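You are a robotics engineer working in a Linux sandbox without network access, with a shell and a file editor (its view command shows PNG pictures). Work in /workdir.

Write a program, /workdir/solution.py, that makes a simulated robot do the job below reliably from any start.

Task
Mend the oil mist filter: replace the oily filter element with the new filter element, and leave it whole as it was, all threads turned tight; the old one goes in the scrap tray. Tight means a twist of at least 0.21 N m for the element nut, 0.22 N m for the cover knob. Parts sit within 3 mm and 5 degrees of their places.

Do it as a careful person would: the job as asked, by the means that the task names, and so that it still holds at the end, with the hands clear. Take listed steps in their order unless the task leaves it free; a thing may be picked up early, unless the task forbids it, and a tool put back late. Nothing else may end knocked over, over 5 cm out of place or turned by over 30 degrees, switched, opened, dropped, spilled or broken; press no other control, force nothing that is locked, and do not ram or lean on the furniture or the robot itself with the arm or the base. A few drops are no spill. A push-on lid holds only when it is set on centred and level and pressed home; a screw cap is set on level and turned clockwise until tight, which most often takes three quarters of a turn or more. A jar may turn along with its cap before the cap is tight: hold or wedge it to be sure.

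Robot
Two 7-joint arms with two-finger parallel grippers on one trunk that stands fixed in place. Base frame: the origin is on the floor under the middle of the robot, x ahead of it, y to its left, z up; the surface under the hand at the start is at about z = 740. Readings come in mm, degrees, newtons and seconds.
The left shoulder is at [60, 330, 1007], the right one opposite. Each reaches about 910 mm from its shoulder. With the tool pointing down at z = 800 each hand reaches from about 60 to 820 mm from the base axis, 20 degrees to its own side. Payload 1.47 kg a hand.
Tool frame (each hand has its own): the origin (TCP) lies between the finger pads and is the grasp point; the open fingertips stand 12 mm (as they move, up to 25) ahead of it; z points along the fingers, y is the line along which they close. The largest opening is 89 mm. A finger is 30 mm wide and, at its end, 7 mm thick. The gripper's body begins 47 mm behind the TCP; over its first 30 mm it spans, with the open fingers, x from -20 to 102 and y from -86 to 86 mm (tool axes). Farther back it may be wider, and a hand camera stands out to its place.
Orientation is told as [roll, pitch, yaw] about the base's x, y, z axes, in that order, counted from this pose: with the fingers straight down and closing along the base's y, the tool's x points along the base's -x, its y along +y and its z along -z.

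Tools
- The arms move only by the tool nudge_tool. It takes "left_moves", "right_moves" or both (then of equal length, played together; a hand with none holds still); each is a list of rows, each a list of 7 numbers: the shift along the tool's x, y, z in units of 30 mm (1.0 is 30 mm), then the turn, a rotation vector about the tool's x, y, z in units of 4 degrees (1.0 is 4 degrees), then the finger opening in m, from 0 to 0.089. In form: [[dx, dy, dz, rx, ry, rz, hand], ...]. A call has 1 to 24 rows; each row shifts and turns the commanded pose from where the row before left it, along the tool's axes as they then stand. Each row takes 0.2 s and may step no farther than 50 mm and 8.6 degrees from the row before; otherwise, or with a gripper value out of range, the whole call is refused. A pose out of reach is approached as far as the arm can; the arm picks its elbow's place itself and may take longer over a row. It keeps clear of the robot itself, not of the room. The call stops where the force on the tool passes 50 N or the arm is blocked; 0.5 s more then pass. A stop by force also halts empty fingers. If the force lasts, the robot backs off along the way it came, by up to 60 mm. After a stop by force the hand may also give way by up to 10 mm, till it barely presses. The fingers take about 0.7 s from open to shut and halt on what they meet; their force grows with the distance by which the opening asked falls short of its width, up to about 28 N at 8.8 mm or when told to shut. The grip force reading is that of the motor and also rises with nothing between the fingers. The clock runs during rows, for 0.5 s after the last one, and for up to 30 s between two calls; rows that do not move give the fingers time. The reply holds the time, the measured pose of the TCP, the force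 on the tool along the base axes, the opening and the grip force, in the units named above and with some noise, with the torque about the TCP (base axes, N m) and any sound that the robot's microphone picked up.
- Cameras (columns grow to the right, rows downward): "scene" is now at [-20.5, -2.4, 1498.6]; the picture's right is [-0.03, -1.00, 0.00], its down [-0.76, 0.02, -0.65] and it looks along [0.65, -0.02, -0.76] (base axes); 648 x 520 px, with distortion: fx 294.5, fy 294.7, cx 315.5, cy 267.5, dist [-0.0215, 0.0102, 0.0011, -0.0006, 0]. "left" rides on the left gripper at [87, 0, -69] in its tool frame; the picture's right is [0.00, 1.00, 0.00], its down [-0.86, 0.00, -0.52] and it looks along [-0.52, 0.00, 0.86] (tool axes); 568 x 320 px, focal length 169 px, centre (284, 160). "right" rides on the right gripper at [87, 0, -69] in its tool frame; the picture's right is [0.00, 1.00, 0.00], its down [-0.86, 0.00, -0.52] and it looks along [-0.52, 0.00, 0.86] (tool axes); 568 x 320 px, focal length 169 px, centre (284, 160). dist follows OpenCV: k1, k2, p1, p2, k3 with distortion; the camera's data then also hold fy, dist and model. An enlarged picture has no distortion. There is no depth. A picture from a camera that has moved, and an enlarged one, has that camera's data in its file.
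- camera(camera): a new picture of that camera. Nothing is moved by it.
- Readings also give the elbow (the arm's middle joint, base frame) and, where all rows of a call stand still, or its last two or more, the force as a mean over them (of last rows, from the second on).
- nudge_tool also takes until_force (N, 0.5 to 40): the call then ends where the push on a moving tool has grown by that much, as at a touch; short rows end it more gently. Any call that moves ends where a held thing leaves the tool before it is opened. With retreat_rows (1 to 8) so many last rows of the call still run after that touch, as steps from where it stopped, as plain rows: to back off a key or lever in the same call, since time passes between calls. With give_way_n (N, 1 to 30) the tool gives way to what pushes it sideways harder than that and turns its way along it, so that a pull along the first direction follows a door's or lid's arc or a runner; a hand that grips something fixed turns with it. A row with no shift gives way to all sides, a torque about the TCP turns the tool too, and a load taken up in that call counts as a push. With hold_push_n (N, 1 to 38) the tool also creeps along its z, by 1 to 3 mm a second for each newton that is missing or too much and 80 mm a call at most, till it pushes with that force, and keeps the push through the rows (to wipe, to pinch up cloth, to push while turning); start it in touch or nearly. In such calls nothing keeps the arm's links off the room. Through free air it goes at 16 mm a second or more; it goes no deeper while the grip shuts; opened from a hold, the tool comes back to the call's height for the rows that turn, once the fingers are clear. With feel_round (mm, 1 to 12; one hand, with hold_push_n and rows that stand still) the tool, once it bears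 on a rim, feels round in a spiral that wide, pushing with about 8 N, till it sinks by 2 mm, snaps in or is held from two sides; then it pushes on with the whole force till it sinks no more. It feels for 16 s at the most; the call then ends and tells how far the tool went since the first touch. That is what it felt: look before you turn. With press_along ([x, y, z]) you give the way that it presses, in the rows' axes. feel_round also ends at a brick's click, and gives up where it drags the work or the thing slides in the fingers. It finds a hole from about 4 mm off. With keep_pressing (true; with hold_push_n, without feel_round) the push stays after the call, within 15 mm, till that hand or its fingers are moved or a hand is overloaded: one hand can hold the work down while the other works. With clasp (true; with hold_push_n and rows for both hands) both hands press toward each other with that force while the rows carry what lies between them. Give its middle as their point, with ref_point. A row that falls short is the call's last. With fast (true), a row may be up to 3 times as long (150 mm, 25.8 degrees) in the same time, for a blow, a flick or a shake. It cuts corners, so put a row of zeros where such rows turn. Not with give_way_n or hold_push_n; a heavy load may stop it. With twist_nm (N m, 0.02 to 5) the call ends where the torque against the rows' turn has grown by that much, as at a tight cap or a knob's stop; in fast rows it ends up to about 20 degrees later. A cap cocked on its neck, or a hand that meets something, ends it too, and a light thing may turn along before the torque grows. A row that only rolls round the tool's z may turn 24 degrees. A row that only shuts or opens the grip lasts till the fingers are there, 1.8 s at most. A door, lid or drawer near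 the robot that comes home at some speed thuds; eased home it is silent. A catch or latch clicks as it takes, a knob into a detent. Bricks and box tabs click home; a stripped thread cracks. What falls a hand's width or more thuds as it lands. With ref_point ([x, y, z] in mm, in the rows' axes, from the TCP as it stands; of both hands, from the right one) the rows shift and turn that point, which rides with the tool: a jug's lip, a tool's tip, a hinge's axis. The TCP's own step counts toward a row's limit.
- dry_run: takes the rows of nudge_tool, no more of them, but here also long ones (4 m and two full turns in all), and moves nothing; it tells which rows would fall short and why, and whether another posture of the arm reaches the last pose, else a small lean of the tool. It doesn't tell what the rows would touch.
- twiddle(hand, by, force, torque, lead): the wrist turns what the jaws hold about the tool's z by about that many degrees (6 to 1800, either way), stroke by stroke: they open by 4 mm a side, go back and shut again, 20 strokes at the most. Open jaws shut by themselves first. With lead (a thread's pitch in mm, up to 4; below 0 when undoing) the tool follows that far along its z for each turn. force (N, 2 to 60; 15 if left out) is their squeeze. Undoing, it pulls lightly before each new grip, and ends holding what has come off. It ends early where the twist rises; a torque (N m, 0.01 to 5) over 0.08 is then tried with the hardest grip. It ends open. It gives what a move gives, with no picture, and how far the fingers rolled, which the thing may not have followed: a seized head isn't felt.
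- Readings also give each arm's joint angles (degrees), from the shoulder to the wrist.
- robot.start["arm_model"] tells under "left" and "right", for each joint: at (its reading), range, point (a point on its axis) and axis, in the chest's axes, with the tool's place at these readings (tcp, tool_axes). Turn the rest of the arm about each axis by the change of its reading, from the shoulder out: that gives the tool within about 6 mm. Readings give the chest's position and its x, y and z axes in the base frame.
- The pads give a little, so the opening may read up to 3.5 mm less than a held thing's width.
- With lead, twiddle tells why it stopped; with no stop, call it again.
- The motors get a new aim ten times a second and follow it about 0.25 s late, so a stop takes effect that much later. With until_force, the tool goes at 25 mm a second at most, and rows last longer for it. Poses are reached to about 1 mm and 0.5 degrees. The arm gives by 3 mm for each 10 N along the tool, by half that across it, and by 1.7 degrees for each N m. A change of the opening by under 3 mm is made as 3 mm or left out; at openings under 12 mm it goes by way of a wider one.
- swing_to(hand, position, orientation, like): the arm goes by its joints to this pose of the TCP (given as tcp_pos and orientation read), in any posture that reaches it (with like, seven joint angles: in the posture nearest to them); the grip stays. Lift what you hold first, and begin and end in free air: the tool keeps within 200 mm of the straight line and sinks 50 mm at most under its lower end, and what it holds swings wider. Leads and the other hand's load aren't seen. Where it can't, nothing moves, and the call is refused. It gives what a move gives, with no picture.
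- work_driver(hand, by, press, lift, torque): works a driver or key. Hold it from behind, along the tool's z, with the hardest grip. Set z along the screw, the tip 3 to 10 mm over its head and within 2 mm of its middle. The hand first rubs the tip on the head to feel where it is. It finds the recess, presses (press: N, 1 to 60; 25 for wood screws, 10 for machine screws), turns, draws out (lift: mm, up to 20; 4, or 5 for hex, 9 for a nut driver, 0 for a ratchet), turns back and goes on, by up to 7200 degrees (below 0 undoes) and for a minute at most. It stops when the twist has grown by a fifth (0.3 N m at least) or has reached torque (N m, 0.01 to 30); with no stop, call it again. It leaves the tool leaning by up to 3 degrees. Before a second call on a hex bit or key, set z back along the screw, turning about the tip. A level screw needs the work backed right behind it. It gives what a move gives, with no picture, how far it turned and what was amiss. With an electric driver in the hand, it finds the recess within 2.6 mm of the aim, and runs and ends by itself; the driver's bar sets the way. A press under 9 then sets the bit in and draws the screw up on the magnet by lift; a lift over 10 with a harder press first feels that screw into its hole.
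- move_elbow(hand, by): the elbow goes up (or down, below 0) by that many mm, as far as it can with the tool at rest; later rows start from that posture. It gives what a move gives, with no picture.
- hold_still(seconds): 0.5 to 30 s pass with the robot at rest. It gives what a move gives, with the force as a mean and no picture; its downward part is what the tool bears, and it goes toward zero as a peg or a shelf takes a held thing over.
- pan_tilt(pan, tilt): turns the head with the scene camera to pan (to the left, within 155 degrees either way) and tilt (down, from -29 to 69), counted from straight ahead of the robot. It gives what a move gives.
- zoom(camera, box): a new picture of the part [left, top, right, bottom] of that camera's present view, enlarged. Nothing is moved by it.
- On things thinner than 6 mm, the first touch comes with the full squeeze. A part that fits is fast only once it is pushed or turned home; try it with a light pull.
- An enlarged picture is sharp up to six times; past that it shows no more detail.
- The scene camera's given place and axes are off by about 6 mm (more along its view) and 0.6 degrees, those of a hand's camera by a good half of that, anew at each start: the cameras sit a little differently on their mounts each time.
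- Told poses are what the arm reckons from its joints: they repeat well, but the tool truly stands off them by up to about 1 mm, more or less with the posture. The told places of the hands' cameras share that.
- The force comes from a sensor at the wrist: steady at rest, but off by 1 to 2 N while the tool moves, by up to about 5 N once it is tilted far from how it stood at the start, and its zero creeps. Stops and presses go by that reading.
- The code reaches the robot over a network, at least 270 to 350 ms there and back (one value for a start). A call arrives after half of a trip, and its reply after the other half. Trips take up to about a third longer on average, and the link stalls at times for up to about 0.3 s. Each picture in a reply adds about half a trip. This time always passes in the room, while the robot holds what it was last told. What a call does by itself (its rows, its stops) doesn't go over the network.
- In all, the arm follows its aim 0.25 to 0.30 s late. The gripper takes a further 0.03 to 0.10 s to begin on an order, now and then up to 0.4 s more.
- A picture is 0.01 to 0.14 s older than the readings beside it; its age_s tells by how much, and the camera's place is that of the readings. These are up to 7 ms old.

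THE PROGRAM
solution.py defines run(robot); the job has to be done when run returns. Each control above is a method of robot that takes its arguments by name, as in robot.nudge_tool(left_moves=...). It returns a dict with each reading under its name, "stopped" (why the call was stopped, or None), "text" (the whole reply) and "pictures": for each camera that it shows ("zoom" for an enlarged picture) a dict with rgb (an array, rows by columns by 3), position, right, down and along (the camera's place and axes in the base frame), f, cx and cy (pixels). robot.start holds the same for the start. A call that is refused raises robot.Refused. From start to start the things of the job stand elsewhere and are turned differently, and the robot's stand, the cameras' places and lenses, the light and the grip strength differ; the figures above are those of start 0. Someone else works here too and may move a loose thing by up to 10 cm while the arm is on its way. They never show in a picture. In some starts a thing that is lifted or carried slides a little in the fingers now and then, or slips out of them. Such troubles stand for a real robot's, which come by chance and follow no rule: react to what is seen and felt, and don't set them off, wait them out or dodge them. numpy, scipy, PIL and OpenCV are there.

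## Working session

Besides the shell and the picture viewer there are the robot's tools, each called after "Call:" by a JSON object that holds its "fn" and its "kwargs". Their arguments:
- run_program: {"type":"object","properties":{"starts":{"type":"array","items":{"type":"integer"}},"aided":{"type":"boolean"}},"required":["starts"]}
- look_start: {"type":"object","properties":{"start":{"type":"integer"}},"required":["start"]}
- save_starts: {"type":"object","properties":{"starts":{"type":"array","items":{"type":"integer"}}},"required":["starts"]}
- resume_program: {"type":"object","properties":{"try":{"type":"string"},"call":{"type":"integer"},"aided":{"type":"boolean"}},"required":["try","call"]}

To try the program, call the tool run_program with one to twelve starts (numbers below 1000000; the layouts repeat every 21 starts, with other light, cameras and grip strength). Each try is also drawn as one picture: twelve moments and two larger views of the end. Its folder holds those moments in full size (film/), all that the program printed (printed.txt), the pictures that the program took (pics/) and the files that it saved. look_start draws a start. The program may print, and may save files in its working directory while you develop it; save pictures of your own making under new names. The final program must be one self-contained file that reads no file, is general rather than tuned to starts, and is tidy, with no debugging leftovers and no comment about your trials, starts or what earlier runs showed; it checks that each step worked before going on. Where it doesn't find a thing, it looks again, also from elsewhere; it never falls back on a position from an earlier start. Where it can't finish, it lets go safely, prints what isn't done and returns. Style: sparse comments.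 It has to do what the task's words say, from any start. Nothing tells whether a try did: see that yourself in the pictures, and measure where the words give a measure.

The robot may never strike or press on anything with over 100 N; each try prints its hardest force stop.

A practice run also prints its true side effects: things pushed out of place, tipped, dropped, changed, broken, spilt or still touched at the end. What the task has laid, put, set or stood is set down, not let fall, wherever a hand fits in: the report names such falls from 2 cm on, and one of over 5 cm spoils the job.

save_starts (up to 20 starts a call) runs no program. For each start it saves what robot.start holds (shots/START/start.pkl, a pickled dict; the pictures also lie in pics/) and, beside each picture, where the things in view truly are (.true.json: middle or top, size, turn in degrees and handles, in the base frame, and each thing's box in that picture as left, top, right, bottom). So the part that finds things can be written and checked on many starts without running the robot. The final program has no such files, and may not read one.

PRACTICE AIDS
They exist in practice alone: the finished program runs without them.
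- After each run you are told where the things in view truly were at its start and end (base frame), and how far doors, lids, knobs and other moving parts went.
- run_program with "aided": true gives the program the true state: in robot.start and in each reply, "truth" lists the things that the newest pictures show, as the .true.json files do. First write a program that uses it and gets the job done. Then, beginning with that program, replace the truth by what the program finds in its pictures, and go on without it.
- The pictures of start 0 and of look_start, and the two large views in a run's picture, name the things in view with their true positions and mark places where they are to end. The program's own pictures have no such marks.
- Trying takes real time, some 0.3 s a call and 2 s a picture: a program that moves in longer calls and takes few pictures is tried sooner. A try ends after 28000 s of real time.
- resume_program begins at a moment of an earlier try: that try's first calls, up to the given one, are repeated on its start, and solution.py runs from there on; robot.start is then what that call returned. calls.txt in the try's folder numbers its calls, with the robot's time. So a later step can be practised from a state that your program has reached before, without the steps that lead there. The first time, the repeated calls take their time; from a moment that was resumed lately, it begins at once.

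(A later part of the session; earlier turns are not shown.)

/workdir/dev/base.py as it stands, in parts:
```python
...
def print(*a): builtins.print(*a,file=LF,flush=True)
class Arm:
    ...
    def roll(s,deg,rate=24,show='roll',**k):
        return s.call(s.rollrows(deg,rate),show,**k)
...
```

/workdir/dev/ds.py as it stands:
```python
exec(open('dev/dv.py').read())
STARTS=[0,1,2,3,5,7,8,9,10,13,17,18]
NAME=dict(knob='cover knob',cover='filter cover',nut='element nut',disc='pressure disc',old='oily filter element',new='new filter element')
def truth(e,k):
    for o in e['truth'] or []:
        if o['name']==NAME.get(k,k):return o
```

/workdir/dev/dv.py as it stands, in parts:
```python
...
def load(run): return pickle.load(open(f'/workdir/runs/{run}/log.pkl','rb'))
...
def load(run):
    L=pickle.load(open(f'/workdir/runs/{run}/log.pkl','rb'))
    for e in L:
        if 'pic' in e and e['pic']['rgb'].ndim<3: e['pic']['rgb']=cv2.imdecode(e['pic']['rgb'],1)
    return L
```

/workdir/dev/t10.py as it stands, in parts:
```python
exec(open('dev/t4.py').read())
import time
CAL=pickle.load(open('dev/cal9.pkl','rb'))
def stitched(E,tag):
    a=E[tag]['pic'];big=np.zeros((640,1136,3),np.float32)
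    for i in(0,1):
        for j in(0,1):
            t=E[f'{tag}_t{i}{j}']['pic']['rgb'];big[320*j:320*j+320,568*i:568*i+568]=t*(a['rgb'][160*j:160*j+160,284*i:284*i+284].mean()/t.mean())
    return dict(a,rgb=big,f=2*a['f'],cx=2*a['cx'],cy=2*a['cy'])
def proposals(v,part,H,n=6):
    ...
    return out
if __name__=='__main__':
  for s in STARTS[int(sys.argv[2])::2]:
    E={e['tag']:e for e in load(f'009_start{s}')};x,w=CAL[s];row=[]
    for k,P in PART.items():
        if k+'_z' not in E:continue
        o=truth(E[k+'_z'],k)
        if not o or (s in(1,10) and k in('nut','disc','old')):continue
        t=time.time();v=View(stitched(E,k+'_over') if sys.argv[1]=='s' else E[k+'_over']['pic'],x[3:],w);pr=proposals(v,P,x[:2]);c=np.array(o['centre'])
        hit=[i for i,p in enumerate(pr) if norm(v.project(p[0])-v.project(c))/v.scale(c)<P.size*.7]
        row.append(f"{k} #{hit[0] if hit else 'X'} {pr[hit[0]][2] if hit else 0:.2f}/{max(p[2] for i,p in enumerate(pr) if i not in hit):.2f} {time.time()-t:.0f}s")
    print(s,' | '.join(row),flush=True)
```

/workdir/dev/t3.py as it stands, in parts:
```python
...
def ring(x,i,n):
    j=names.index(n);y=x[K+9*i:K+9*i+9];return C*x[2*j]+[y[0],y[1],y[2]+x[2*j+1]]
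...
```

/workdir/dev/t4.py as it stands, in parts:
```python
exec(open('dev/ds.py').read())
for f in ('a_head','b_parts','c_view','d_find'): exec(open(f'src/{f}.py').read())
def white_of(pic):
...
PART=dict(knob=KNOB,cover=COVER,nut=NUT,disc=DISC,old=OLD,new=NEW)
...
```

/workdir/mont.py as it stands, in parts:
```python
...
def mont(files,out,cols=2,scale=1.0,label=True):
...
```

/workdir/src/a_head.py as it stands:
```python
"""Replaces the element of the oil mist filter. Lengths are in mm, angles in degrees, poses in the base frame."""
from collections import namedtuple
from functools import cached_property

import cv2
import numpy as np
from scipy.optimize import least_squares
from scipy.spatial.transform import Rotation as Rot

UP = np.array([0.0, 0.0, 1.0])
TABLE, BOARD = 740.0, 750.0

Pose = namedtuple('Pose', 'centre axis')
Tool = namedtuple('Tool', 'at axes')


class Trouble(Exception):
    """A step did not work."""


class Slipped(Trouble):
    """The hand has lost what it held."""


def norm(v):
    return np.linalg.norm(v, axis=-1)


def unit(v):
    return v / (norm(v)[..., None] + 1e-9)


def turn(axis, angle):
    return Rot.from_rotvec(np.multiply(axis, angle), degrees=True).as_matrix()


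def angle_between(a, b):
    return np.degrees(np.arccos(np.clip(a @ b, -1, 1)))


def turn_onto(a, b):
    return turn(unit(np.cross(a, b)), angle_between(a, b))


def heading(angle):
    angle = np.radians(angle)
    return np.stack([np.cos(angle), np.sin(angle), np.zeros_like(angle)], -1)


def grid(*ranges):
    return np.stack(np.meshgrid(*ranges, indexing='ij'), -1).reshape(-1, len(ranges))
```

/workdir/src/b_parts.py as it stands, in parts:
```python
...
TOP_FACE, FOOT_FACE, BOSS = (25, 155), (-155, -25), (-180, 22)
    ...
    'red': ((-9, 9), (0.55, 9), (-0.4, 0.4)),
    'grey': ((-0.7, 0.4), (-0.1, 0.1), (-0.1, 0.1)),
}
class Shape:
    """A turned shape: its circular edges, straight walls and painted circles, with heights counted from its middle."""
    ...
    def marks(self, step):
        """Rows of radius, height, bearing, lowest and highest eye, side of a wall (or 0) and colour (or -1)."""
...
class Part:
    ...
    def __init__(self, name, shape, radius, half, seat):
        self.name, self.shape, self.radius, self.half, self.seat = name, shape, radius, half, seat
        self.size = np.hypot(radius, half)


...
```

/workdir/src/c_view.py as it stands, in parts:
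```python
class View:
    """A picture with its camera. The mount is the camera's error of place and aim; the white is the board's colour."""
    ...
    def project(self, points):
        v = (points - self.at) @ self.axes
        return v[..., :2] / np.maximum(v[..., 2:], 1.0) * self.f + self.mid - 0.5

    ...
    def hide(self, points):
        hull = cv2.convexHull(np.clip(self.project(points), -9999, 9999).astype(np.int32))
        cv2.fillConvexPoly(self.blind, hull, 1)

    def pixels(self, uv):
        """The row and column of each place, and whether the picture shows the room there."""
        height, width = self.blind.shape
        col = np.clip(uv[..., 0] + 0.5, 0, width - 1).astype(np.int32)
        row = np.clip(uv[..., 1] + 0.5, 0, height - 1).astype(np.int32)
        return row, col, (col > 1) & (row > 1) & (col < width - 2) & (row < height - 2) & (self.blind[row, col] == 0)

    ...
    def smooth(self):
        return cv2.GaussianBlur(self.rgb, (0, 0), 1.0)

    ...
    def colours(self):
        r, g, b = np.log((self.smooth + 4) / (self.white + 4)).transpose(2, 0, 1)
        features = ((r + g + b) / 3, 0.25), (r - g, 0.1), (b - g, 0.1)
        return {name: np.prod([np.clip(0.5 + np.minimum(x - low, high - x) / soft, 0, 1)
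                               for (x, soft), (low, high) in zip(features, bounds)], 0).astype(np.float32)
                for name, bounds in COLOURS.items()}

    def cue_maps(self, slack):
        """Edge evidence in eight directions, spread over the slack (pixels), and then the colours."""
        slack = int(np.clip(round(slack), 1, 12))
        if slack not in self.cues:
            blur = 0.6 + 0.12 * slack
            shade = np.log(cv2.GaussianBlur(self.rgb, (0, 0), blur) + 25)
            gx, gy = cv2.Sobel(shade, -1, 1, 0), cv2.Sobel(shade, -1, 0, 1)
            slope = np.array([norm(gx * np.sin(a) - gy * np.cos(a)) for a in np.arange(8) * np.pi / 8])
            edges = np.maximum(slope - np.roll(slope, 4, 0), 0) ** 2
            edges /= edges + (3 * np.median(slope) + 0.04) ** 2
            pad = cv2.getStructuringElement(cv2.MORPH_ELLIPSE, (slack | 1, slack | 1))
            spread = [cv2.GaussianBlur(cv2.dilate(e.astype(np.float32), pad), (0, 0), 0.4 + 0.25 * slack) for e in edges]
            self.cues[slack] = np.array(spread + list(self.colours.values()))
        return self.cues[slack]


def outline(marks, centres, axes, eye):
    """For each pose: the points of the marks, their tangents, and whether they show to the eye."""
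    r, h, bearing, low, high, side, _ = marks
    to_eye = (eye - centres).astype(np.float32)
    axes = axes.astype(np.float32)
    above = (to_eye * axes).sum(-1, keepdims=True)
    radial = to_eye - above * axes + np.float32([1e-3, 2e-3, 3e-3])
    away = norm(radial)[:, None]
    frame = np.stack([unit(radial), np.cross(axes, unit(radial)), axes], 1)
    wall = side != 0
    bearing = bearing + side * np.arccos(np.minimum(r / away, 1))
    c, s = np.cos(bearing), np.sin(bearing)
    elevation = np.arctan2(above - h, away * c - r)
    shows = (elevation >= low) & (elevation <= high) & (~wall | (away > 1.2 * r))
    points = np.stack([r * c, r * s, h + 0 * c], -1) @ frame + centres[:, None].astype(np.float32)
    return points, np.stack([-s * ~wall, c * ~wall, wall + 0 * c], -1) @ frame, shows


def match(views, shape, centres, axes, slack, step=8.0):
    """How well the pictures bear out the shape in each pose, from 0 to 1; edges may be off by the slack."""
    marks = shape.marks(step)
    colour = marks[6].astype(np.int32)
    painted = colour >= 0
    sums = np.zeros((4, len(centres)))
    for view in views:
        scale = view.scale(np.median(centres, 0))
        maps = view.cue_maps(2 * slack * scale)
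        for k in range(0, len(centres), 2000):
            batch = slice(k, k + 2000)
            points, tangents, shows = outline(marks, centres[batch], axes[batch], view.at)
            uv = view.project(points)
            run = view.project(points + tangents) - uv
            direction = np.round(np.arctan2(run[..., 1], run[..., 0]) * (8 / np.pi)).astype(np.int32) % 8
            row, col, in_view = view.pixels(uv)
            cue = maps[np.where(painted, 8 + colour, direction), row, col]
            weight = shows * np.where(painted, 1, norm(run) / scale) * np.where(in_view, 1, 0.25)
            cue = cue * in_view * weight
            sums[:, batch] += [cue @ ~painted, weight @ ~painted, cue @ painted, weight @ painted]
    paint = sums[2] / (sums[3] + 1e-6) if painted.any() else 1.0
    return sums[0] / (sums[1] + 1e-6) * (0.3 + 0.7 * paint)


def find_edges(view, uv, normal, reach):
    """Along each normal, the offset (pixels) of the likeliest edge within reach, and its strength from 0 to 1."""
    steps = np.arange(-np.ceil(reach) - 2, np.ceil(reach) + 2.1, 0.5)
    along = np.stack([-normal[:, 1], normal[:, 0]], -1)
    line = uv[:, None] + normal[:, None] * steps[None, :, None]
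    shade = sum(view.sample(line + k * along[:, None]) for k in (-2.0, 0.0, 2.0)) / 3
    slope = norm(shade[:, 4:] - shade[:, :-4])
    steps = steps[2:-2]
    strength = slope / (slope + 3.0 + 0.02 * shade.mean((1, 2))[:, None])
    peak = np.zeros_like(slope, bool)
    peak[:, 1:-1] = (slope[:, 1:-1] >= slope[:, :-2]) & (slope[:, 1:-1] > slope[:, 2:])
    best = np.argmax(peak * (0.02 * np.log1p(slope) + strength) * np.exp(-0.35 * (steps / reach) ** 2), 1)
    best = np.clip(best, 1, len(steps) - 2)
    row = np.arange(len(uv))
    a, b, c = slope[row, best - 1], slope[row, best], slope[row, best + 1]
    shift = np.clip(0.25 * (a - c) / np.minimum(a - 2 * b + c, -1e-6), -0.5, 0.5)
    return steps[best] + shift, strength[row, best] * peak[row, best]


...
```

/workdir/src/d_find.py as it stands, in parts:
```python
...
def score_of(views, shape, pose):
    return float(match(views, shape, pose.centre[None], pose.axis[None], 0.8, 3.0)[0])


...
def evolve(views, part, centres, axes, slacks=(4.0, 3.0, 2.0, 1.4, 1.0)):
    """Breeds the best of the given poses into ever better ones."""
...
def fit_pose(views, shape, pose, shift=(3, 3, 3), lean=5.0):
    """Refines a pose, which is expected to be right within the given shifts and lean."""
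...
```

View /workdir/pics/a.png

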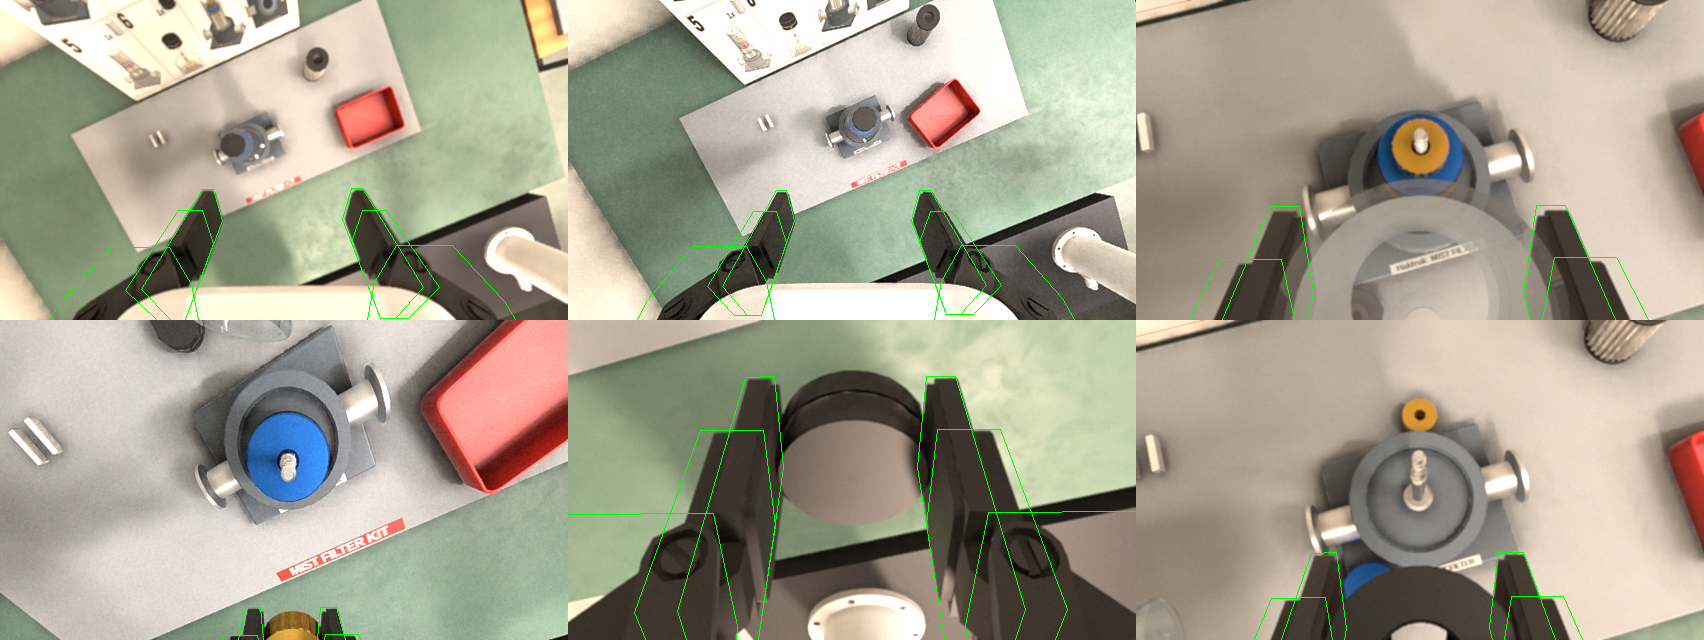

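```bash
cd /workdir && cat > src/e_hand.py <<'E'
def tips(opening):
    """How far the fingertips stand ahead of the TCP."""
    return np.sqrt(55 ** 2 - (opening / 2 - 9.035) ** 2) - 30.04


def hand_blocks(opening):
    """The corners of the pads, links and palm in the tool frame, as the hand's camera sees them."""
    end, inner = tips(opening), opening / 2
    blocks = [grid((-15.5, 15.5), (inner - 0.5, inner + 8), (end - 55, end + 1)),
              grid((-11, 11), (inner, inner + 13), (end - 55, end - 16)),
              np.vstack([grid((-12, 12), (inner + 5, inner + 28), (end - 60, end - 38)), grid((-14, 14), (15, 66), (-85,))])]
    return blocks + [b * [1, -1, 1] for b in blocks] + [grid((-20, 36), (-48, 48), (-70, -45))]


def cylinder(pose, radius, half):
    rim = radius * heading(np.arange(0, 360, 20)) @ turn_onto(UP, pose.axis * np.copysign(1, pose.axis[2])).T
    return pose.centre + np.vstack([rim + half * pose.axis, rim - half * pose.axis])


E
python3 - <<'E'
p='src/c_view.py';s=open(p).read()
a=s.index('    def cue_maps');b=s.index('def outline')
s=s[:a]+'''    def cue_maps(self, slack):
        """Edge evidence in eight directions, spread over the slack (pixels) and less in clutter; then the colours."""
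        slack = int(np.clip(round(slack), 1, 12))
        if slack not in self.cues:
            shade = np.log(cv2.GaussianBlur(self.rgb, (0, 0), 0.6 + 0.12 * slack) + 25)
            gx, gy = cv2.Sobel(shade, -1, 1, 0), cv2.Sobel(shade, -1, 0, 1)
            slope = np.array([norm(gx * np.sin(a) - gy * np.cos(a)) for a in np.arange(8) * np.pi / 8], np.float32)
            edges = np.maximum(slope - np.roll(slope, 4, 0), 0) ** 2
            edges /= edges + (2.5 * np.median(slope[:, ::4, ::4]) + 0.02) ** 2
            pad = cv2.getStructuringElement(cv2.MORPH_ELLIPSE, (slack | 1, slack | 1))
            edges = np.array([cv2.GaussianBlur(cv2.dilate(e, pad), (0, 0), 0.4 + 0.25 * slack) for e in edges])
            clutter = cv2.GaussianBlur(edges.mean(0), (0, 0), 3 + 1.5 * slack)
            self.cues[slack] = np.concatenate([edges - clutter * CL, list(self.colours.values())])
        return self.cues[slack]


'''+s[b:]
a=s.index('    sums = np.zeros((4');b=s.index('def find_edges')
s=s[:a]+'''    kinds = (colour[:, None] == np.unique(colour)).astype(np.float32)
    found, sought = np.zeros((2, len(centres), kinds.shape[1]))
    for view in views:
        scale = view.scale(np.median(centres, 0))
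        maps = view.cue_maps(2 * slack * scale)
        for k in range(0, len(centres), 2000):
            batch = slice(k, k + 2000)
            points, tangents, shows = outline(marks, centres[batch], axes[batch], view.at)
            uv = view.project(points)
            run = view.project(points + tangents) - uv
            direction = np.round(np.arctan2(run[..., 1], run[..., 0]) * (8 / np.pi)).astype(np.int32) % 8
            row, col, in_view = view.pixels(uv)
            weight = shows * np.where(colour < 0, norm(run) / scale, 1) * np.where(in_view, 1, 0.25)
            found[batch] += (maps[np.where(colour < 0, direction, 8 + colour), row, col] * in_view * weight) @ kinds
            sought[batch] += weight @ kinds
    paint = (found[:, 1:] + 1.6) / (sought[:, 1:] + 2)
    return found[:, 0] / (sought[:, 0] + 1e-6) * np.prod(0.25 + 0.75 * paint, 1)


'''+s[b:]
s=s.replace("    painted = colour >= 0\n","")
open(p,'w').write(s)
s=open('dev/t4.py').read().replace("'d_find')","'d_find','e_hand')")+'''
import os
CL=float(os.environ.get('CL',1))
def mk(e,x,w,pic=None):
    v=View(pic or e['pic'],x[3:],w)
    for b in hand_blocks(e['open']): v.hide(e['p']+b@e['R'].T)
    return v
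'''
open('dev/t4.py','w').write(s)
s=open('dev/t10.py').read()
s=s.replace("v=View(stitched(E,k+'_over') if sys.argv[1]=='s' else E[k+'_over']['pic'],x[3:],w);pr=","v=mk(E[k+'_over'],x,w,stitched(E,k+'_over') if sys.argv[1]=='s' else None);hide(v,x,k);pr=")
s=s.replace("if __name__","""def hide(v,x,k):
    v.hide(x[:3]+grid((240,),(-600,600),(-10,0))) if 0 else None
    if k=='cover': v.hide(cylinder(Pose(x[:3]+30*UP,UP),50,30))
if __name__""")
s=s.replace("if k+'_z' not in E:continue","if k+'_z' not in E or (len(sys.argv)>3 and k not in sys.argv[3:]):continue").replace("{time.time()-t:.0f}s","{(pr[0][0]-x[:3]).astype(int) if 0 not in hit else ''}")
open('dev/t10.py','w').write(s)
E
export OMP_NUM_THREADS=1 OPENBLAS_NUM_THREADS=1; for m in n s; do (python3 dev/t10.py $m 0 cover knob > /tmp/o0 & python3 dev/t10.py $m 1 cover knob > /tmp/o1; wait); echo $m; cat /tmp/o0 /tmp/o1; done
```

```text
n
0 knob #0 0.52/0.47  | cover #4 0.30/0.43 [ -50 -239   31]
2 knob #0 0.51/0.41  | cover #5 0.30/0.45 [ -55 -275   32]
5 knob #0 0.51/0.44  | cover #2 0.32/0.44 [ -55 -270   31]
8 knob #0 0.43/0.41  | cover #X 0.00/0.41 [ -35 -145   32]
10 knob #0 0.53/0.46  | cover #1 0.34/0.46 [ -55 -239   31]
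17 knob #0 0.55/0.37  | cover #1 0.39/0.40 [ -40 -145   29]
1 knob #0 0.59/0.39  | cover #3 0.34/0.44 [ -55 -240   31]
3 knob #0 0.53/0.39  | cover #X 0.00/0.44 [ -55 -240   31]
7 knob #0 0.63/0.39  | cover #4 0.30/0.44 [ -40 -205   31]
9 knob #0 0.46/0.38  | cover #X 0.00/0.39 [ -40 -165   31]
13 knob #0 0.43/0.37  | cover #5 0.28/0.44 [ -50 -270   31]
18 knob #0 0.63/0.39  | cover #X 0.00/0.45 [ -55 -240   30]
s
0 knob #0 0.50/0.37  | cover #5 0.30/0.40 [ -55 -239   31]
2 knob #0 0.56/0.34  | cover #5 0.25/0.37 [ -55 -245   32]
5 knob #0 0.49/0.36  | cover #1 0.35/0.39 [ -55 -240   31]
8 knob #1 0.42/0.42 [  11 -111   19] | cover #5 0.26/0.38 [ -35 -145   32]
10 knob #0 0.54/0.38  | cover #1 0.36/0.40 [ -55 -239   31]
17 knob #0 0.56/0.38  | cover #0 0.39/0.37 
1 knob #0 0.60/0.37  | cover #1 0.34/0.40 [ -55 -240   31]
3 knob #0 0.57/0.34  | cover #X 0.00/0.42 [ -55 -240   31]
7 knob #0 0.61/0.42  | cover #2 0.29/0.38 [ -45 -160   31]
9 knob #0 0.46/0.31  | cover #X 0.00/0.35 [ -40 -165   31]
13 knob #1 0.37/0.37 [  -1 -267   18] | cover #4 0.29/0.40 [ -55 -240   31]
18 knob #0 0.61/0.32  | cover #X 0.00/0.41 [ -55 -240   30]
```

```bash
cd /workdir && python3 - <<'E'
p='src/c_view.py';s=open(p).read()
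s=s.replace("def cue_maps(self, slack):","def cue_maps(self, slack, faint):").replace("if slack not in self.cues:","if (slack, faint) not in self.cues:").replace("self.cues[slack]","self.cues[slack, faint]")
s=s.replace("            pad = cv2","            if faint:\n                edges /= 1 + (cv2.dilate(slope.max(0), np.ones((3, 3))) / FA) ** 4\n            pad = cv2")
s=s.replace("view.cue_maps(2 * slack * scale)","view.cue_maps(2 * slack * scale, not shape.paint)").replace("3 + 1.5 * slack)\n            self","6 + 3 * slack)\n            self")
open(p,'w').write(s)
open('dev/t4.py','a').write("FA=float(os.environ.get('FA',.6))\n")
s=open('dev/t10.py').read()
s=s.replace("hide(v,x,k);","hide(v,x,k,E[k+'_over']);").replace("def hide(v,x,k):","""def hide(v,x,k,e):
    o=truth(e,'scrap')
    v.hide(np.array([*o['top'][:2],0])+grid((-70,70),(-55,55),(750,787))@turn(UP,o['yaw']).T)
    for n in PART:
        o=truth(e,n)
        if n!=k and o and o['centre'][2]<800: v.hide(cylinder(Pose(np.array(o['centre']),UP),PART[n].radius+3,PART[n].half+3))""")
open('dev/t10.py','w').write(s)
E
export OMP_NUM_THREADS=1 OPENBLAS_NUM_THREADS=1; for m in "n 9" "n .6" "s .6" "s .35"; do set -- $m; export FA=$2; (python3 dev/t10.py $1 0 cover > /tmp/o0 & python3 dev/t10.py $1 1 cover > /tmp/o1; wait); echo $m; cat /tmp/o0 /tmp/o1 | tr '\n' ';' | sed 's/cover //g;s/  */ /g'; echo; done
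```

```text
n 9
0 #X 0.00/0.39 [-85 310 31];2 #4 0.31/0.35 [-85 315 32];5 #2 0.34/0.42 [-85 310 31];8 #4 0.31/0.39 [-85 310 32];10 #0 0.38/0.35 ;17 #0 0.42/0.39 ;1 #1 0.38/0.41 [-30 -40 48];3 #X 0.00/0.38 [-85 315 31];7 #X 0.00/0.32 [-85 315 31];9 #X 0.00/0.34 [220 150 21];13 #0 0.34/0.34 ;18 #4 0.30/0.35 [-85 315 30];
n .6
0 #X 0.00/0.28 [ 65 -214 31];2 #X 0.00/0.18 [-20 49 32];5 #X 0.00/0.23 [-325 84 21];8 #X 0.00/0.24 [-15 -50 32];10 #0 0.24/0.22 ;17 #X 0.00/0.21 [-20 -50 29];1 #X 0.00/0.28 [-35 -40 48];3 #X 0.00/0.25 [ 60 -205 31];7 #X 0.00/0.19 [ 25 285 31];9 #X 0.00/0.25 [-270 190 21];13 #X 0.00/0.18 [-20 -50 31];18 #X 0.00/0.17 [-35 -40 47];
s .6
0 #1 0.30/0.31 [-30 -39 48];2 #5 0.20/0.26 [-15 -50 32];5 #0 0.32/0.29 ;8 #X 0.00/0.28 [-90 315 32];10 #0 0.35/0.25 ;17 #0 0.28/0.27 ;1 #0 0.28/0.27 ;3 #X 0.00/0.27 [-15 -50 31];7 #1 0.21/0.22 [220 260 21];9 #2 0.26/0.27 [ 20 315 31];13 #0 0.25/0.25 ;18 #1 0.21/0.23 [ 25 124 30];
s .35
0 #X 0.00/0.26 [ 65 -224 31];2 #X 0.00/0.19 [-15 -50 32];5 #3 0.18/0.22 [-35 -35 48];8 #X 0.00/0.24 [-90 315 32];10 #0 0.23/0.20 ;17 #X 0.00/0.19 [-105 40 29];1 #X 0.00/0.23 [-15 -50 31];3 #X 0.00/0.22 [ 60 -200 31];7 #X 0.00/0.18 [-95 -45 31];9 #X 0.00/0.22 [-65 220 31];13 #0 0.17/0.15 ;18 #4 0.13/0.15 [-25 49 30];
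```

```bash
cd /workdir && FA=9 python3 - <<'E'
import sys;sys.argv=['x']
src=open('dev/t10.py').read().replace("if __name__=='__main__':","if 0:");exec(src)
ims=[]
for s in(0,7):
    E={e['tag']:e for e in load(f'009_start{s}')};x,w=CAL[s];e=E['cover_over'];v=mk(e,x,w,stitched(E,'cover_over'));hide(v,x,'cover',e)
    m=v.cue_maps(5,False)[:8].max(0)*(v.blind==0)
    a=np.ascontiguousarray(v.rgb[...,::-1]).astype(np.uint8)
    for p in proposals(v,COVER,x[:2],4):
        mm=COVER.shape.marks(3.);pt,_,sh=outline(mm,p[0][None],p[1][None],v.at)
        for u in v.project(pt[0][sh[0]]).astype(int): cv2.circle(a,tuple(map(int,u)),0,(0,255,0))
    ims+=[a[:520,60:900],cv2.cvtColor(np.clip(m*300,0,255).astype(np.uint8),cv2.COLOR_GRAY2BGR)[:520,60:900]]
mont(ims,'pics/a.png',2)
E
```

```text
(no output)
```

View /workdir/pics/a.png

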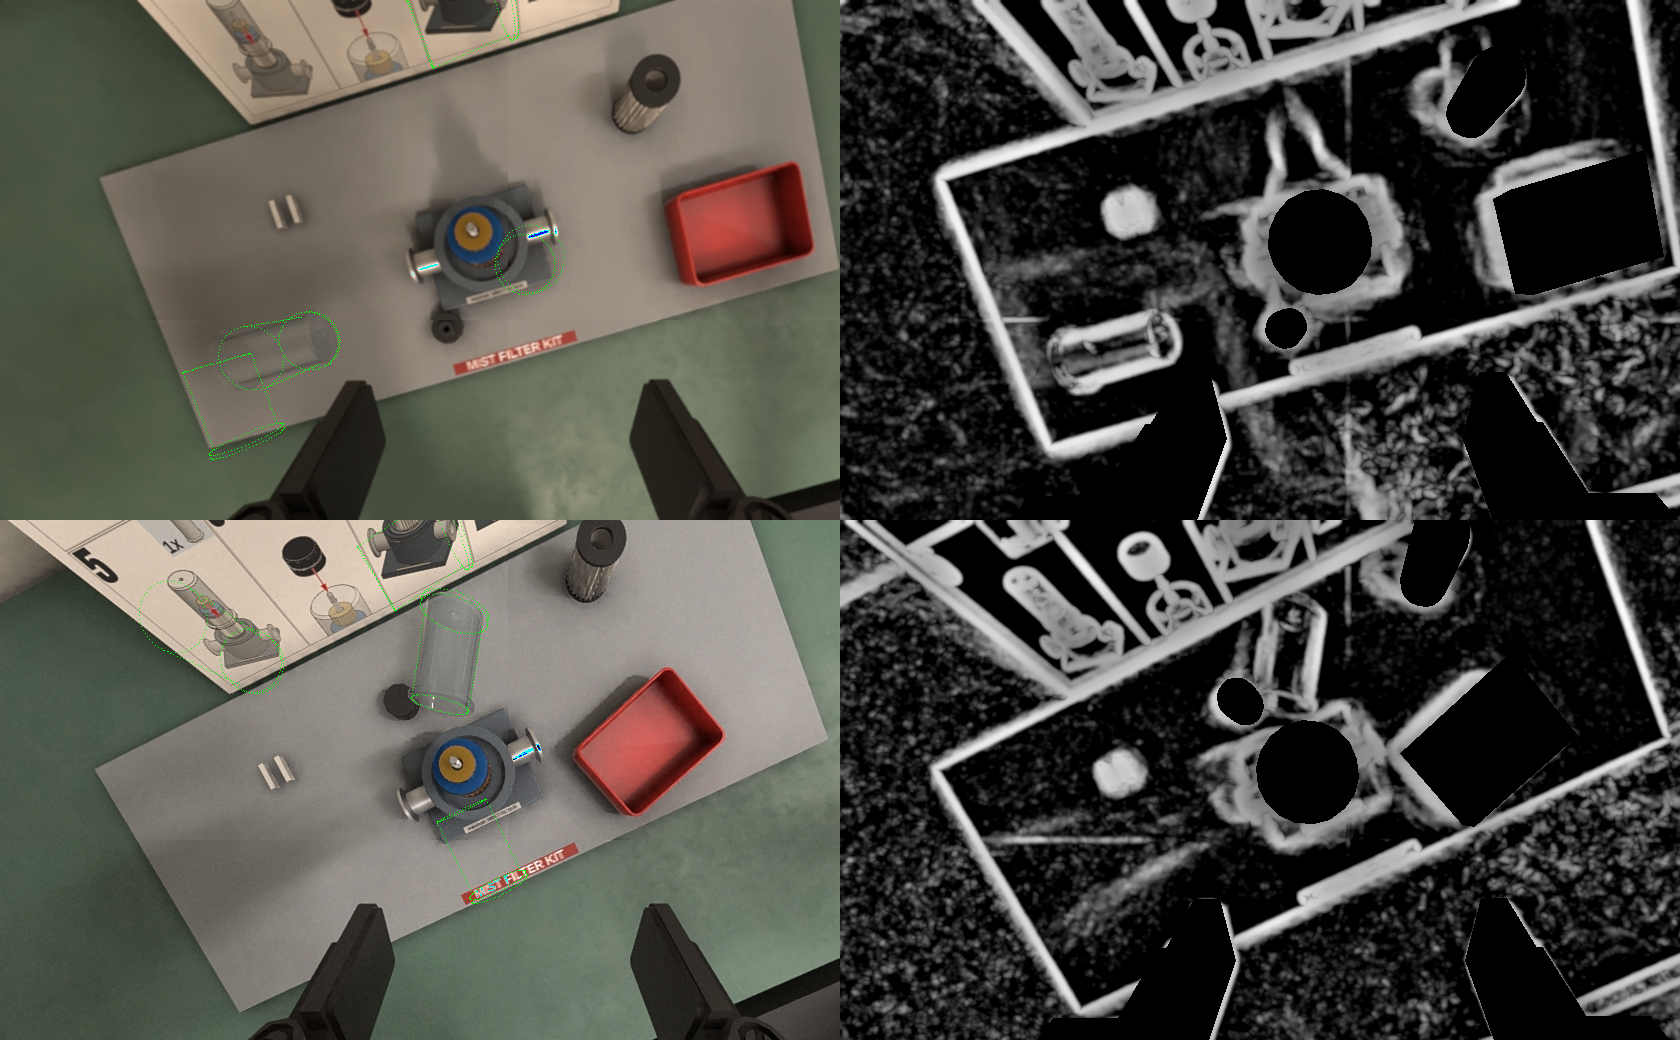

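```bash
cd /workdir && python3 - <<'E'
p='src/c_view.py';s=open(p).read()
s=s.replace("def cue_maps(self, slack, faint):","def cue_maps(self, slack):").replace("if (slack, faint) not in self.cues:","if slack not in self.cues:").replace("self.cues[slack, faint]","self.cues[slack]")
s=s.replace("            if faint:\n                edges /= 1 + (cv2.dilate(slope.max(0), np.ones((3, 3))) / FA) ** 4\n","            edges *= (slope.max(0) / (cv2.dilate(slope.max(0), np.ones((3, 3))) + 1e-6)) ** 3\n")
s=s.replace(", not shape.paint)",")").replace("clutter * CL","clutter").replace("(slack | 1, slack | 1)","(slack + 1 | 1,) * 2")
open(p,'w').write(s)
E
cat >> src/d_find.py <<'E'
def board_colour(view):
    """The colour of the grey board: that of most of the bench in front of the robot that is not green."""
    row, col, in_view = view.pixels(view.project(grid(np.arange(480, 800, 8.0), np.arange(-150, 450, 8.0), [BOARD])))
    rgb = view.smooth[row[in_view], col[in_view]]
    return np.median(rgb[rgb[:, 1] < 0.53 * (rgb[:, 0] + rgb[:, 2])], 0)


def plan_view(view, colour, z):
    """Over the bench's map: where the picture shows this colour at this height, and where it shows anything."""
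    row, col, in_view = view.pixels(view.project(BENCH + z * UP))
    return in_view & (view.colours[colour][row, col] > 0.5), in_view


def patches(mask):
    """The outlines of a map's patches in the base frame, the largest first."""
    mask = cv2.morphologyEx(mask.astype(np.uint8), cv2.MORPH_OPEN, np.ones((4, 4)))
    found = sorted(cv2.findContours(mask, cv2.RETR_EXTERNAL, cv2.CHAIN_APPROX_NONE)[0], key=cv2.contourArea, reverse=True)
    return [BENCH[c[:, 0, 1], c[:, 0, 0], :2].astype(np.float32) for c in found]


class Box:
    """An upright box round the given outline, with its longer side first."""

    def __init__(self, points, low, high):
        middle, (a, b), yaw = cv2.minAreaRect(points)
        self.centre = np.array([*middle, (low + high) / 2])
        self.half = np.array([max(a, b), min(a, b), high - low]) / 2
        self.axes = turn(UP, yaw if a > b else yaw + 90)

    def corners(self, margin=0.0):
        return self.centre + (grid((-1, 1), (-1, 1), (-1, 1)) * (self.half + margin)) @ self.axes.T

    def outside(self, points):
        """How far the points lie outside the box's ground plan."""
        return (np.abs((points - self.centre) @ self.axes) - self.half)[..., :2].max(-1)


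def find_tray(view):
    for points in patches(plan_view(view, 'red', BOARD + 33)[0]):
        tray = Box(points, BOARD, BOARD + 35)
        if norm(tray.half[:2] - [65, 50]) < 11:
            return tray
    return None


E
python3 - <<'E'
p='/workdir/src/a_head.py';s=open(p).read()
s=s.rstrip('\n')+'''


BENCH = grid(np.arange(200.0, 1000, 2.5), np.arange(-500.0, 800, 2.5), [0.0]).reshape(320, 520, 3)


'''
open(p,'w').write(s)
E
cat > dev/t11.py <<'E'
exec(open('dev/t4.py').read())
CAL=pickle.load(open('dev/cal9.pkl','rb'));ims=[]
for s in STARTS:
    E={e['tag']:e for e in load(f'009_start{s}')};x,w=CAL[s];row=[]
    for t in('first','knob_over'):
        v=mk(E[t],x,w);T=find_tray(v);o=truth(E[t],'scrap')
        m,_=plan_view(v,'grey',750)
        if t=='first':ims.append(cv2.cvtColor(m.astype(np.uint8)*255,cv2.COLOR_GRAY2BGR)[::-1,::-1])
        B=Box(patches(m)[0],740,750)
        row.append(f"{(T.centre-o['top'])[:2] if T else None} {T.half[:2] if T else ''} B {(B.centre-x[:3])[:2].round()} {B.half[:2].round()}")
    print(s,*row)
mont(ims[:8],'pics/a.png',4,.8)
E
python3 dev/t11.py
```

```text
0 [3.75 6.25] [66.25 48.75] B [137.   2.] [388. 270.] [3.75 8.75] [68.75 48.75] B [95.  3.] [388. 229.]
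1 [3.75 8.75] [66.25 48.75] B [136.   1.] [390. 270.] [ 3.75 11.25] [68.75 48.75] B [95.  1.] [390. 230.]
2 [5.   8.75] [68.75 47.5 ] B [111.   1.] [387. 245.] [ 4.75 10.  ] [70.   48.75] B [31.  0.] [387. 166.]
3 [3.75 8.75] [66.25 48.75] B [137.  26.] [413. 270.] [ 3.75 11.25] [68.75 48.75] B [92.  2.] [390. 226.]
5 [3.75 6.25] [66.25 48.75] B [137.  29.] [418. 270.] [3.75 8.75] [68.75 48.75] B [105.   2.] [389. 238.]
7 [0.31 6.51] [67.82 47.93] B [136.   2.] [389. 269.] [2.78 5.67] [66.86 50.38] B [137.  32.] [421. 269.]
8 [2.92 4.39] [64.95 51.51] B [88.  0.] [385. 220.] [3.69 5.68] [64.97 51.73] B [89.  0.] [385. 219.]
9 [4.02 8.96] [64.14 53.5 ] B [33.  3.] [389. 165.] [3.7  6.75] [64.66 51.21] B [30.  2.] [387. 167.]
10 [ 3.75 12.5 ] [70.   48.75] B [80.  2.] [389. 215.] [ 5.   11.25] [68.75 47.5 ] B [84.  0.] [391. 222.]
13 [3.75 6.25] [66.25 48.75] B [88.  1.] [386. 220.] [5.   8.75] [68.75 47.5 ] B [89.  1.] [386. 219.]
17 [0.02 5.42] [66.34 52.37] B [82.  3.] [390. 214.] [2.2  6.28] [67.34 49.68] B [33.  5.] [389. 165.]
18 [2.5 5. ] [65.  47.5] B [ 78. 165.] [244. 198.] [5.   8.75] [68.75 47.5 ] B [ 36. 203.] [184. 158.]
```

View /workdir/pics/a.png

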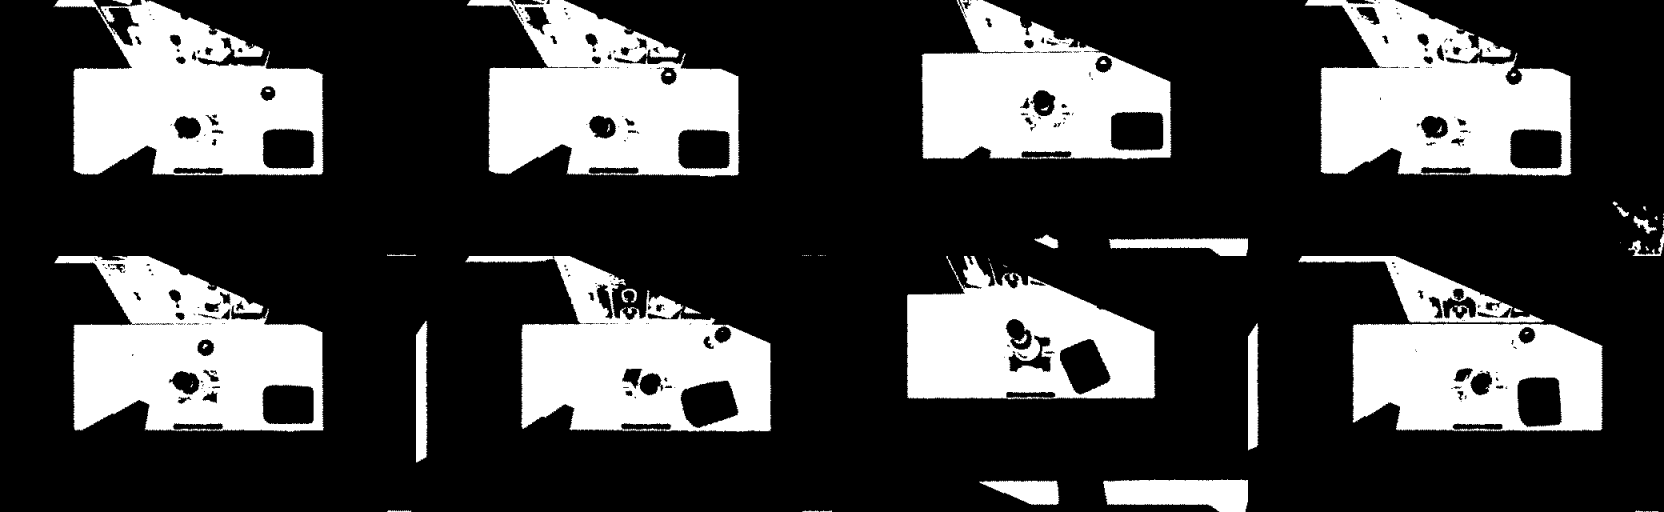

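```bash
cd /workdir && python3 - <<'E'
p='src/d_find.py';s=open(p).read()
a=s.index('def plan_view');b=s.index('def patches')
s=s[:a]+'''def plan_view(view, values, z):
    """The values that the picture has over the bench's map at this height; 0 where it shows nothing."""
    row, col, in_view = view.pixels(view.project(BENCH + z * UP))
    return values[row, col] * in_view


'''+s[b:]
a=s.index('def find_tray')
s=s[:a]+'''def find_tray(view):
    red = view.colours['red']
    for points in patches(np.minimum(plan_view(view, red, BOARD + 2), plan_view(view, red, BOARD + 35)) > 0.5):
        tray = Box(points, BOARD, BOARD + 35)
        if norm(tray.half[:2] - [64, 49]) < 8:
            return tray
    return None


def find_board(view, filter_at):
    """The board's far side merges with the leaflet, so that side is reckoned from its depth."""
    for points in patches((plan_view(view, view.colours['grey'], BOARD) > 0.5) & (BENCH[..., 0] < filter_at[0] + 110)):
        board = Box(points, TABLE, BOARD)
        if board.outside(filter_at) < 0 and board.half[0] > 250:
            board.axes[:, 1] *= np.sign(board.axes[0, 1])
            board.centre += (BOARD_DEPTH / 2 - board.half[1]) * board.axes[:, 1]
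            board.half[1] = BOARD_DEPTH / 2
            return board
    return None


def resting_poses(view, part, floor, count):
    """The likeliest poses, well apart, of the part standing or lying on the given points of the floor."""
    large = part.size > 30
    ways = [(part.half, UP), (part.half, -UP)] + [(part.girth, a) for a in heading(np.arange(0, 180, 12 if large else 20))]
    tints = [view.colours[mark[3]] for mark in part.shape.paint] or [np.ones_like(view.blind)]
    tinted = cv2.dilate(np.max(tints, 0), np.ones((9, 9))) > 0.5
    centres, axes = [], []
    for height, axis in ways:
        row, col, in_view = view.pixels(view.project(floor + height * UP))
        centres.append(floor[in_view & tinted[row, col]] + height * UP)
        axes.append(np.tile(axis, (len(centres[-1]), 1)))
    centres, axes = np.vstack(centres), np.vstack(axes)
    scores = match([view], part.shape, centres, axes, 2.5, part.size / 5) if len(centres) else np.zeros(1)
    poses = []
    while len(poses) < count and scores.max() > 0.05:
        poses.append(Pose(centres[scores.argmax()], axes[scores.argmax()]))
        scores[norm(centres - poses[-1].centre) < part.size] = 0
    return poses


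def any_pose(views, part, near, rise):
    """The best pose of the part on the first view's line of sight to a point, up to the given rise above it."""
    rng = np.random.default_rng(0)
    sight = views[0].at - near
    centres = near + rng.uniform(-12, rise, (40000, 1)) * sight / sight[2] + rng.normal(size=(40000, 3)) * part.size * [0.3, 0.3, 0]
    pose = evolve(views, part, centres, unit(rng.normal(size=(40000, 3))), (5.0, 4.0, 3.0, 2.0, 1.4, 1.0))
    if part.symmetric:
        return fit_pose(views, part.shape, Pose(pose.centre, pose.axis * np.copysign(1, pose.axis[2])))
    shifts = np.linspace(-8, 8, 100)[:, None] * pose.axis
    over = evolve(views, part, pose.centre + shifts, np.tile(-pose.axis, (100, 1)), (2.0, 1.4, 1.0))
    return max((fit_pose(views, part.shape, p) for p in (pose, over)), key=lambda p: way_up_score(views, part, p))


def way_up_score(views, part, pose):
    """The score of a pose, with more weight on the boss under a knob or nut where that should be in sight."""
    score = score_of(views, part.shape, pose)
    boss = Shape([ring for ring in part.shape.rings if ring[2] == BOSS])
    if boss.rings and any(unit(v.at - pose.centre) @ pose.axis < 0.1 for v in views):
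        score += score_of(views, boss, pose) - 0.2
    return score


'''
open(p,'w').write(s)
p='src/a_head.py';s=open(p).read().replace("TABLE, BOARD = 740.0, 750.0","TABLE, BOARD, BOARD_DEPTH = 740.0, 750.0, 330.0");open(p,'w').write(s)
p='src/b_parts.py';s=open(p).read().replace("((-0.7, 0.4), (-0.1, 0.1), (-0.1, 0.1))","((-1.2, 0.5), (-0.11, 0.11), (-0.11, 0.11))")
s=s.replace("        self.size = np.hypot(radius, half)\n","        self.girth = max(radius, *(ring[0] for ring in shape.rings))\n        self.size = np.hypot(radius, half)\n        self.symmetric = name in ('pressure disc', 'oily element', 'new element')\n");open(p,'w').write(s)
E
cat > dev/t10.py <<'E'
exec(open('dev/t4.py').read())
import time
CAL=pickle.load(open('dev/cal9.pkl','rb'));POSE=pickle.load(open('dev/pose9.pkl','rb'))
def stitched(E,tag):
    a=E[tag]['pic'];big=np.zeros((640,1136,3),np.float32)
    for i in(0,1):
        for j in(0,1):
            t=E[f'{tag}_t{i}{j}']['pic']['rgb'];big[320*j:320*j+320,568*i:568*i+568]=t*(a['rgb'][160*j:160*j+160,284*i:284*i+284].mean()/t.mean())
    return dict(a,rgb=big,f=2*a['f'],cx=2*a['cx'],cy=2*a['cy'])
for s in STARTS[int(sys.argv[1])::2]:
    E={e['tag']:e for e in load(f'009_start{s}')};x,w=CAL[s];row=[];H=x[:3]
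    v=mk(E['first'],x,w);B=find_board(v,H);T=find_tray(v);row.append(f"B{(B.centre-H)[:2].round()}{B.half[0]:.0f} T{(T.centre-truth(E['first'],'scrap')['top'])[:2].round()}")
    for k,P in PART.items():
        if k+'_z' not in E or k not in sys.argv[2:]:continue
        o=truth(E[k+'_z'],k)
        if not o or (s in(1,10) and k in('nut','disc','old')):continue
        e=E[k+'_over'];v=mk(e,x,w,stitched(E,k+'_over'));c=np.array(o['centre'])
        for n in PART:
            if n!=k and (s,n) in POSE and truth(e,n) and norm(POSE[s,n][2]-truth(e,n)['centre'])<15 and POSE[s,n][2][2]<800: v.hide(cylinder(Pose(*POSE[s,n][:2]),PART[n].girth+3,PART[n].half+3))
        o2=truth(e,'new')
        if k!='new' and o2 and o2['tilt']==0:v.hide(cylinder(Pose(np.array(o2['centre']),UP),26,33))
        v.hide(B.centre+grid((-400,400),(163,400),(5,))@B.axes.T)
        if k=='cover':
            v.hide(T.corners(6));v.hide(cylinder(Pose(H+20*UP,UP),75,20))
            cv2.polylines(v.blind,[cv2.convexHull(v.project(B.corners()[1::2]).astype(np.int32))],True,1,9)
        F=grid(np.arange(250,950,4.),np.arange(-400,700,4.),[750.]);F=F[(norm(F-H)>30)&(norm(F-H)<520)];F[B.outside(F)>0,2]=740
        t=time.time();pr=resting_poses(v,P,F,8);t1=time.time()-t
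        hit=[i for i,p in enumerate(pr) if norm(v.project(p[0])-v.project(c))/v.scale(c)<P.size*.7]
        txt=f"{k} #{hit[0] if hit else 'X'}"
        if hit:
            t=time.time();vs=[mk(E[k+q],x,w) for q in('_z','_c0','_c1')];n=pr[hit[0]].centre
            p=any_pose(vs,P,n,150 if norm(n-H)<110 else 20);tl=angle_between(p.axis,UP);tt=o['tilt']
            if P.symmetric: tt=min(tt,180-tt)
            bad=norm(p.centre-c)>5 or abs(tl-tt)>10 or ((s,k) in POSE and not P.symmetric and p.axis@POSE[s,k][1]<0)
            txt+=f" q{score_of(vs,P.shape,p):.2f}"+(f" BAD e{norm(p.centre-c):.0f} t{tl:.0f}/{tt}" if bad else '')
        row.append(txt)
    print(s,' | '.join(row),f'{t1:.0f}s {time.time()-t:.0f}s',flush=True)
E
export OMP_NUM_THREADS=1 OPENBLAS_NUM_THREADS=1; A="knob cover nut disc old new"; (python3 dev/t10.py 0 $A > /tmp/o0 & python3 dev/t10.py 1 $A > /tmp/o1; wait);cat /tmp/o0 /tmp/o1
```

```text
0 B[30.  2.]389 T[5. 2.] | knob #0 q0.51 | cover #0 q0.43 | nut #0 q0.59 | disc #0 q0.61 | old #0 q0.57 | new #0 q0.40 4s 5s
2 B[27.  0.]388 T[5. 1.] | knob #0 q0.50 | cover #0 q0.39 | nut #0 q0.51 | disc #0 q0.66 | old #0 q0.52 | new #0 q0.49 5s 5s
5 B[25.  1.]389 T[4. 2.] | knob #0 q0.49 | cover #0 q0.44 | nut #0 q0.51 | disc #0 q0.63 | old #0 q0.50 1s 4s
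8 B[33.  0.]385 T[4. 2.] | knob #2 q0.51 | cover #0 q0.42 | nut #0 q0.18 BAD e4 t102/90 | disc #X | old #0 q0.50 | new #0 q0.52 5s 5s
10 B[27.  3.]390 T[5. 5.] | knob #0 q0.49 | cover #0 q0.40 | new #0 q0.57 5s 4s
17 B[30.  4.]390 T[2. 3.] | knob #0 q0.42 | cover #0 q0.45 | nut #0 q0.52 | disc #0 q0.53 | old #0 q0.33 | new #0 q0.36 5s 4s
1 B[23.  2.]390 T[4. 4.] | knob #0 q0.61 | cover #0 q0.43 | new #0 q0.49 5s 4s
3 B[27.  2.]390 T[4. 2.] | knob #0 q0.57 BAD e6 t10/0 | cover #0 q0.36 | nut #0 q0.56 | disc #0 q0.61 | old #0 q0.45 | new #0 q0.53 5s 5sTraceback (most recent call last):
  File "/workdir/dev/t10.py", line 12, in <module>
    v=mk(E['first'],x,w);B=find_board(v,H);T=find_tray(v);row.append(f"B{(B.centre-H)[:2].round()}{B.half[0]:.0f} T{(T.centre-truth(E['first'],'scrap')['top'])[:2].round()}")
                                                                                                                     ^^^^^^^^
AttributeError: 'NoneType' object has no attribute 'centre'
```

```bash
cd /workdir && python3 - <<'E'
exec(open('dev/t4.py').read())
CAL=pickle.load(open('dev/cal9.pkl','rb'))
for s in (7,9,13,18):
    E={e['tag']:e for e in load(f'009_start{s}')};x,w=CAL[s]
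    for t in('first','knob_over','cal0'):
        v=mk(E[t],x,w);red=v.colours['red']
        m=np.minimum(plan_view(v,red,752),plan_view(v,red,785))>.5
        print(s,t,[(Box(p,0,1).half[:2],Box(p,0,1).centre[:2]) for p in patches(m)][:2],truth(E['first'],'scrap')['top'])
E
```

```text
7 first [(array([62.45, 38.34]), array([ 532.62, -106.63])), (array([12.65,  5.53]), array([ 596.25, -136.25]))] [539.0, -106.0, 754.0]
7 knob_over [(array([62.67, 50.13]), array([ 543.2 , -103.27]))] [539.0, -106.0, 754.0]
7 cal0 [] [539.0, -106.0, 754.0]
9 first [(array([63.95, 46.4 ]), array([548.62, -98.37]))] [544.0, -102.0, 754.0]
9 knob_over [(array([64.19, 46.81]), array([548.1 , -99.04]))] [544.0, -102.0, 754.0]
9 cal0 [(array([8.75, 6.25]), array([578.75, -56.25]))] [544.0, -102.0, 754.0]
13 first [(array([60.  , 46.25]), array([638.75, -87.5 ]))] [635.0, -90.0, 754.0]
13 knob_over [(array([60. , 47.5]), array([640. , -87.5]))] [635.0, -90.0, 754.0]
13 cal0 [] [635.0, -90.0, 754.0]
18 first [(array([61.25, 46.25]), array([638.75, -38.75]))] [635.0, -40.0, 754.0]
18 knob_over [(array([61.25, 46.25]), array([638.75, -38.75])), (array([3.75, 3.75]), array([683.75,  -8.75]))] [635.0, -40.0, 754.0]
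18 cal0 [] [635.0, -40.0, 754.0]
```

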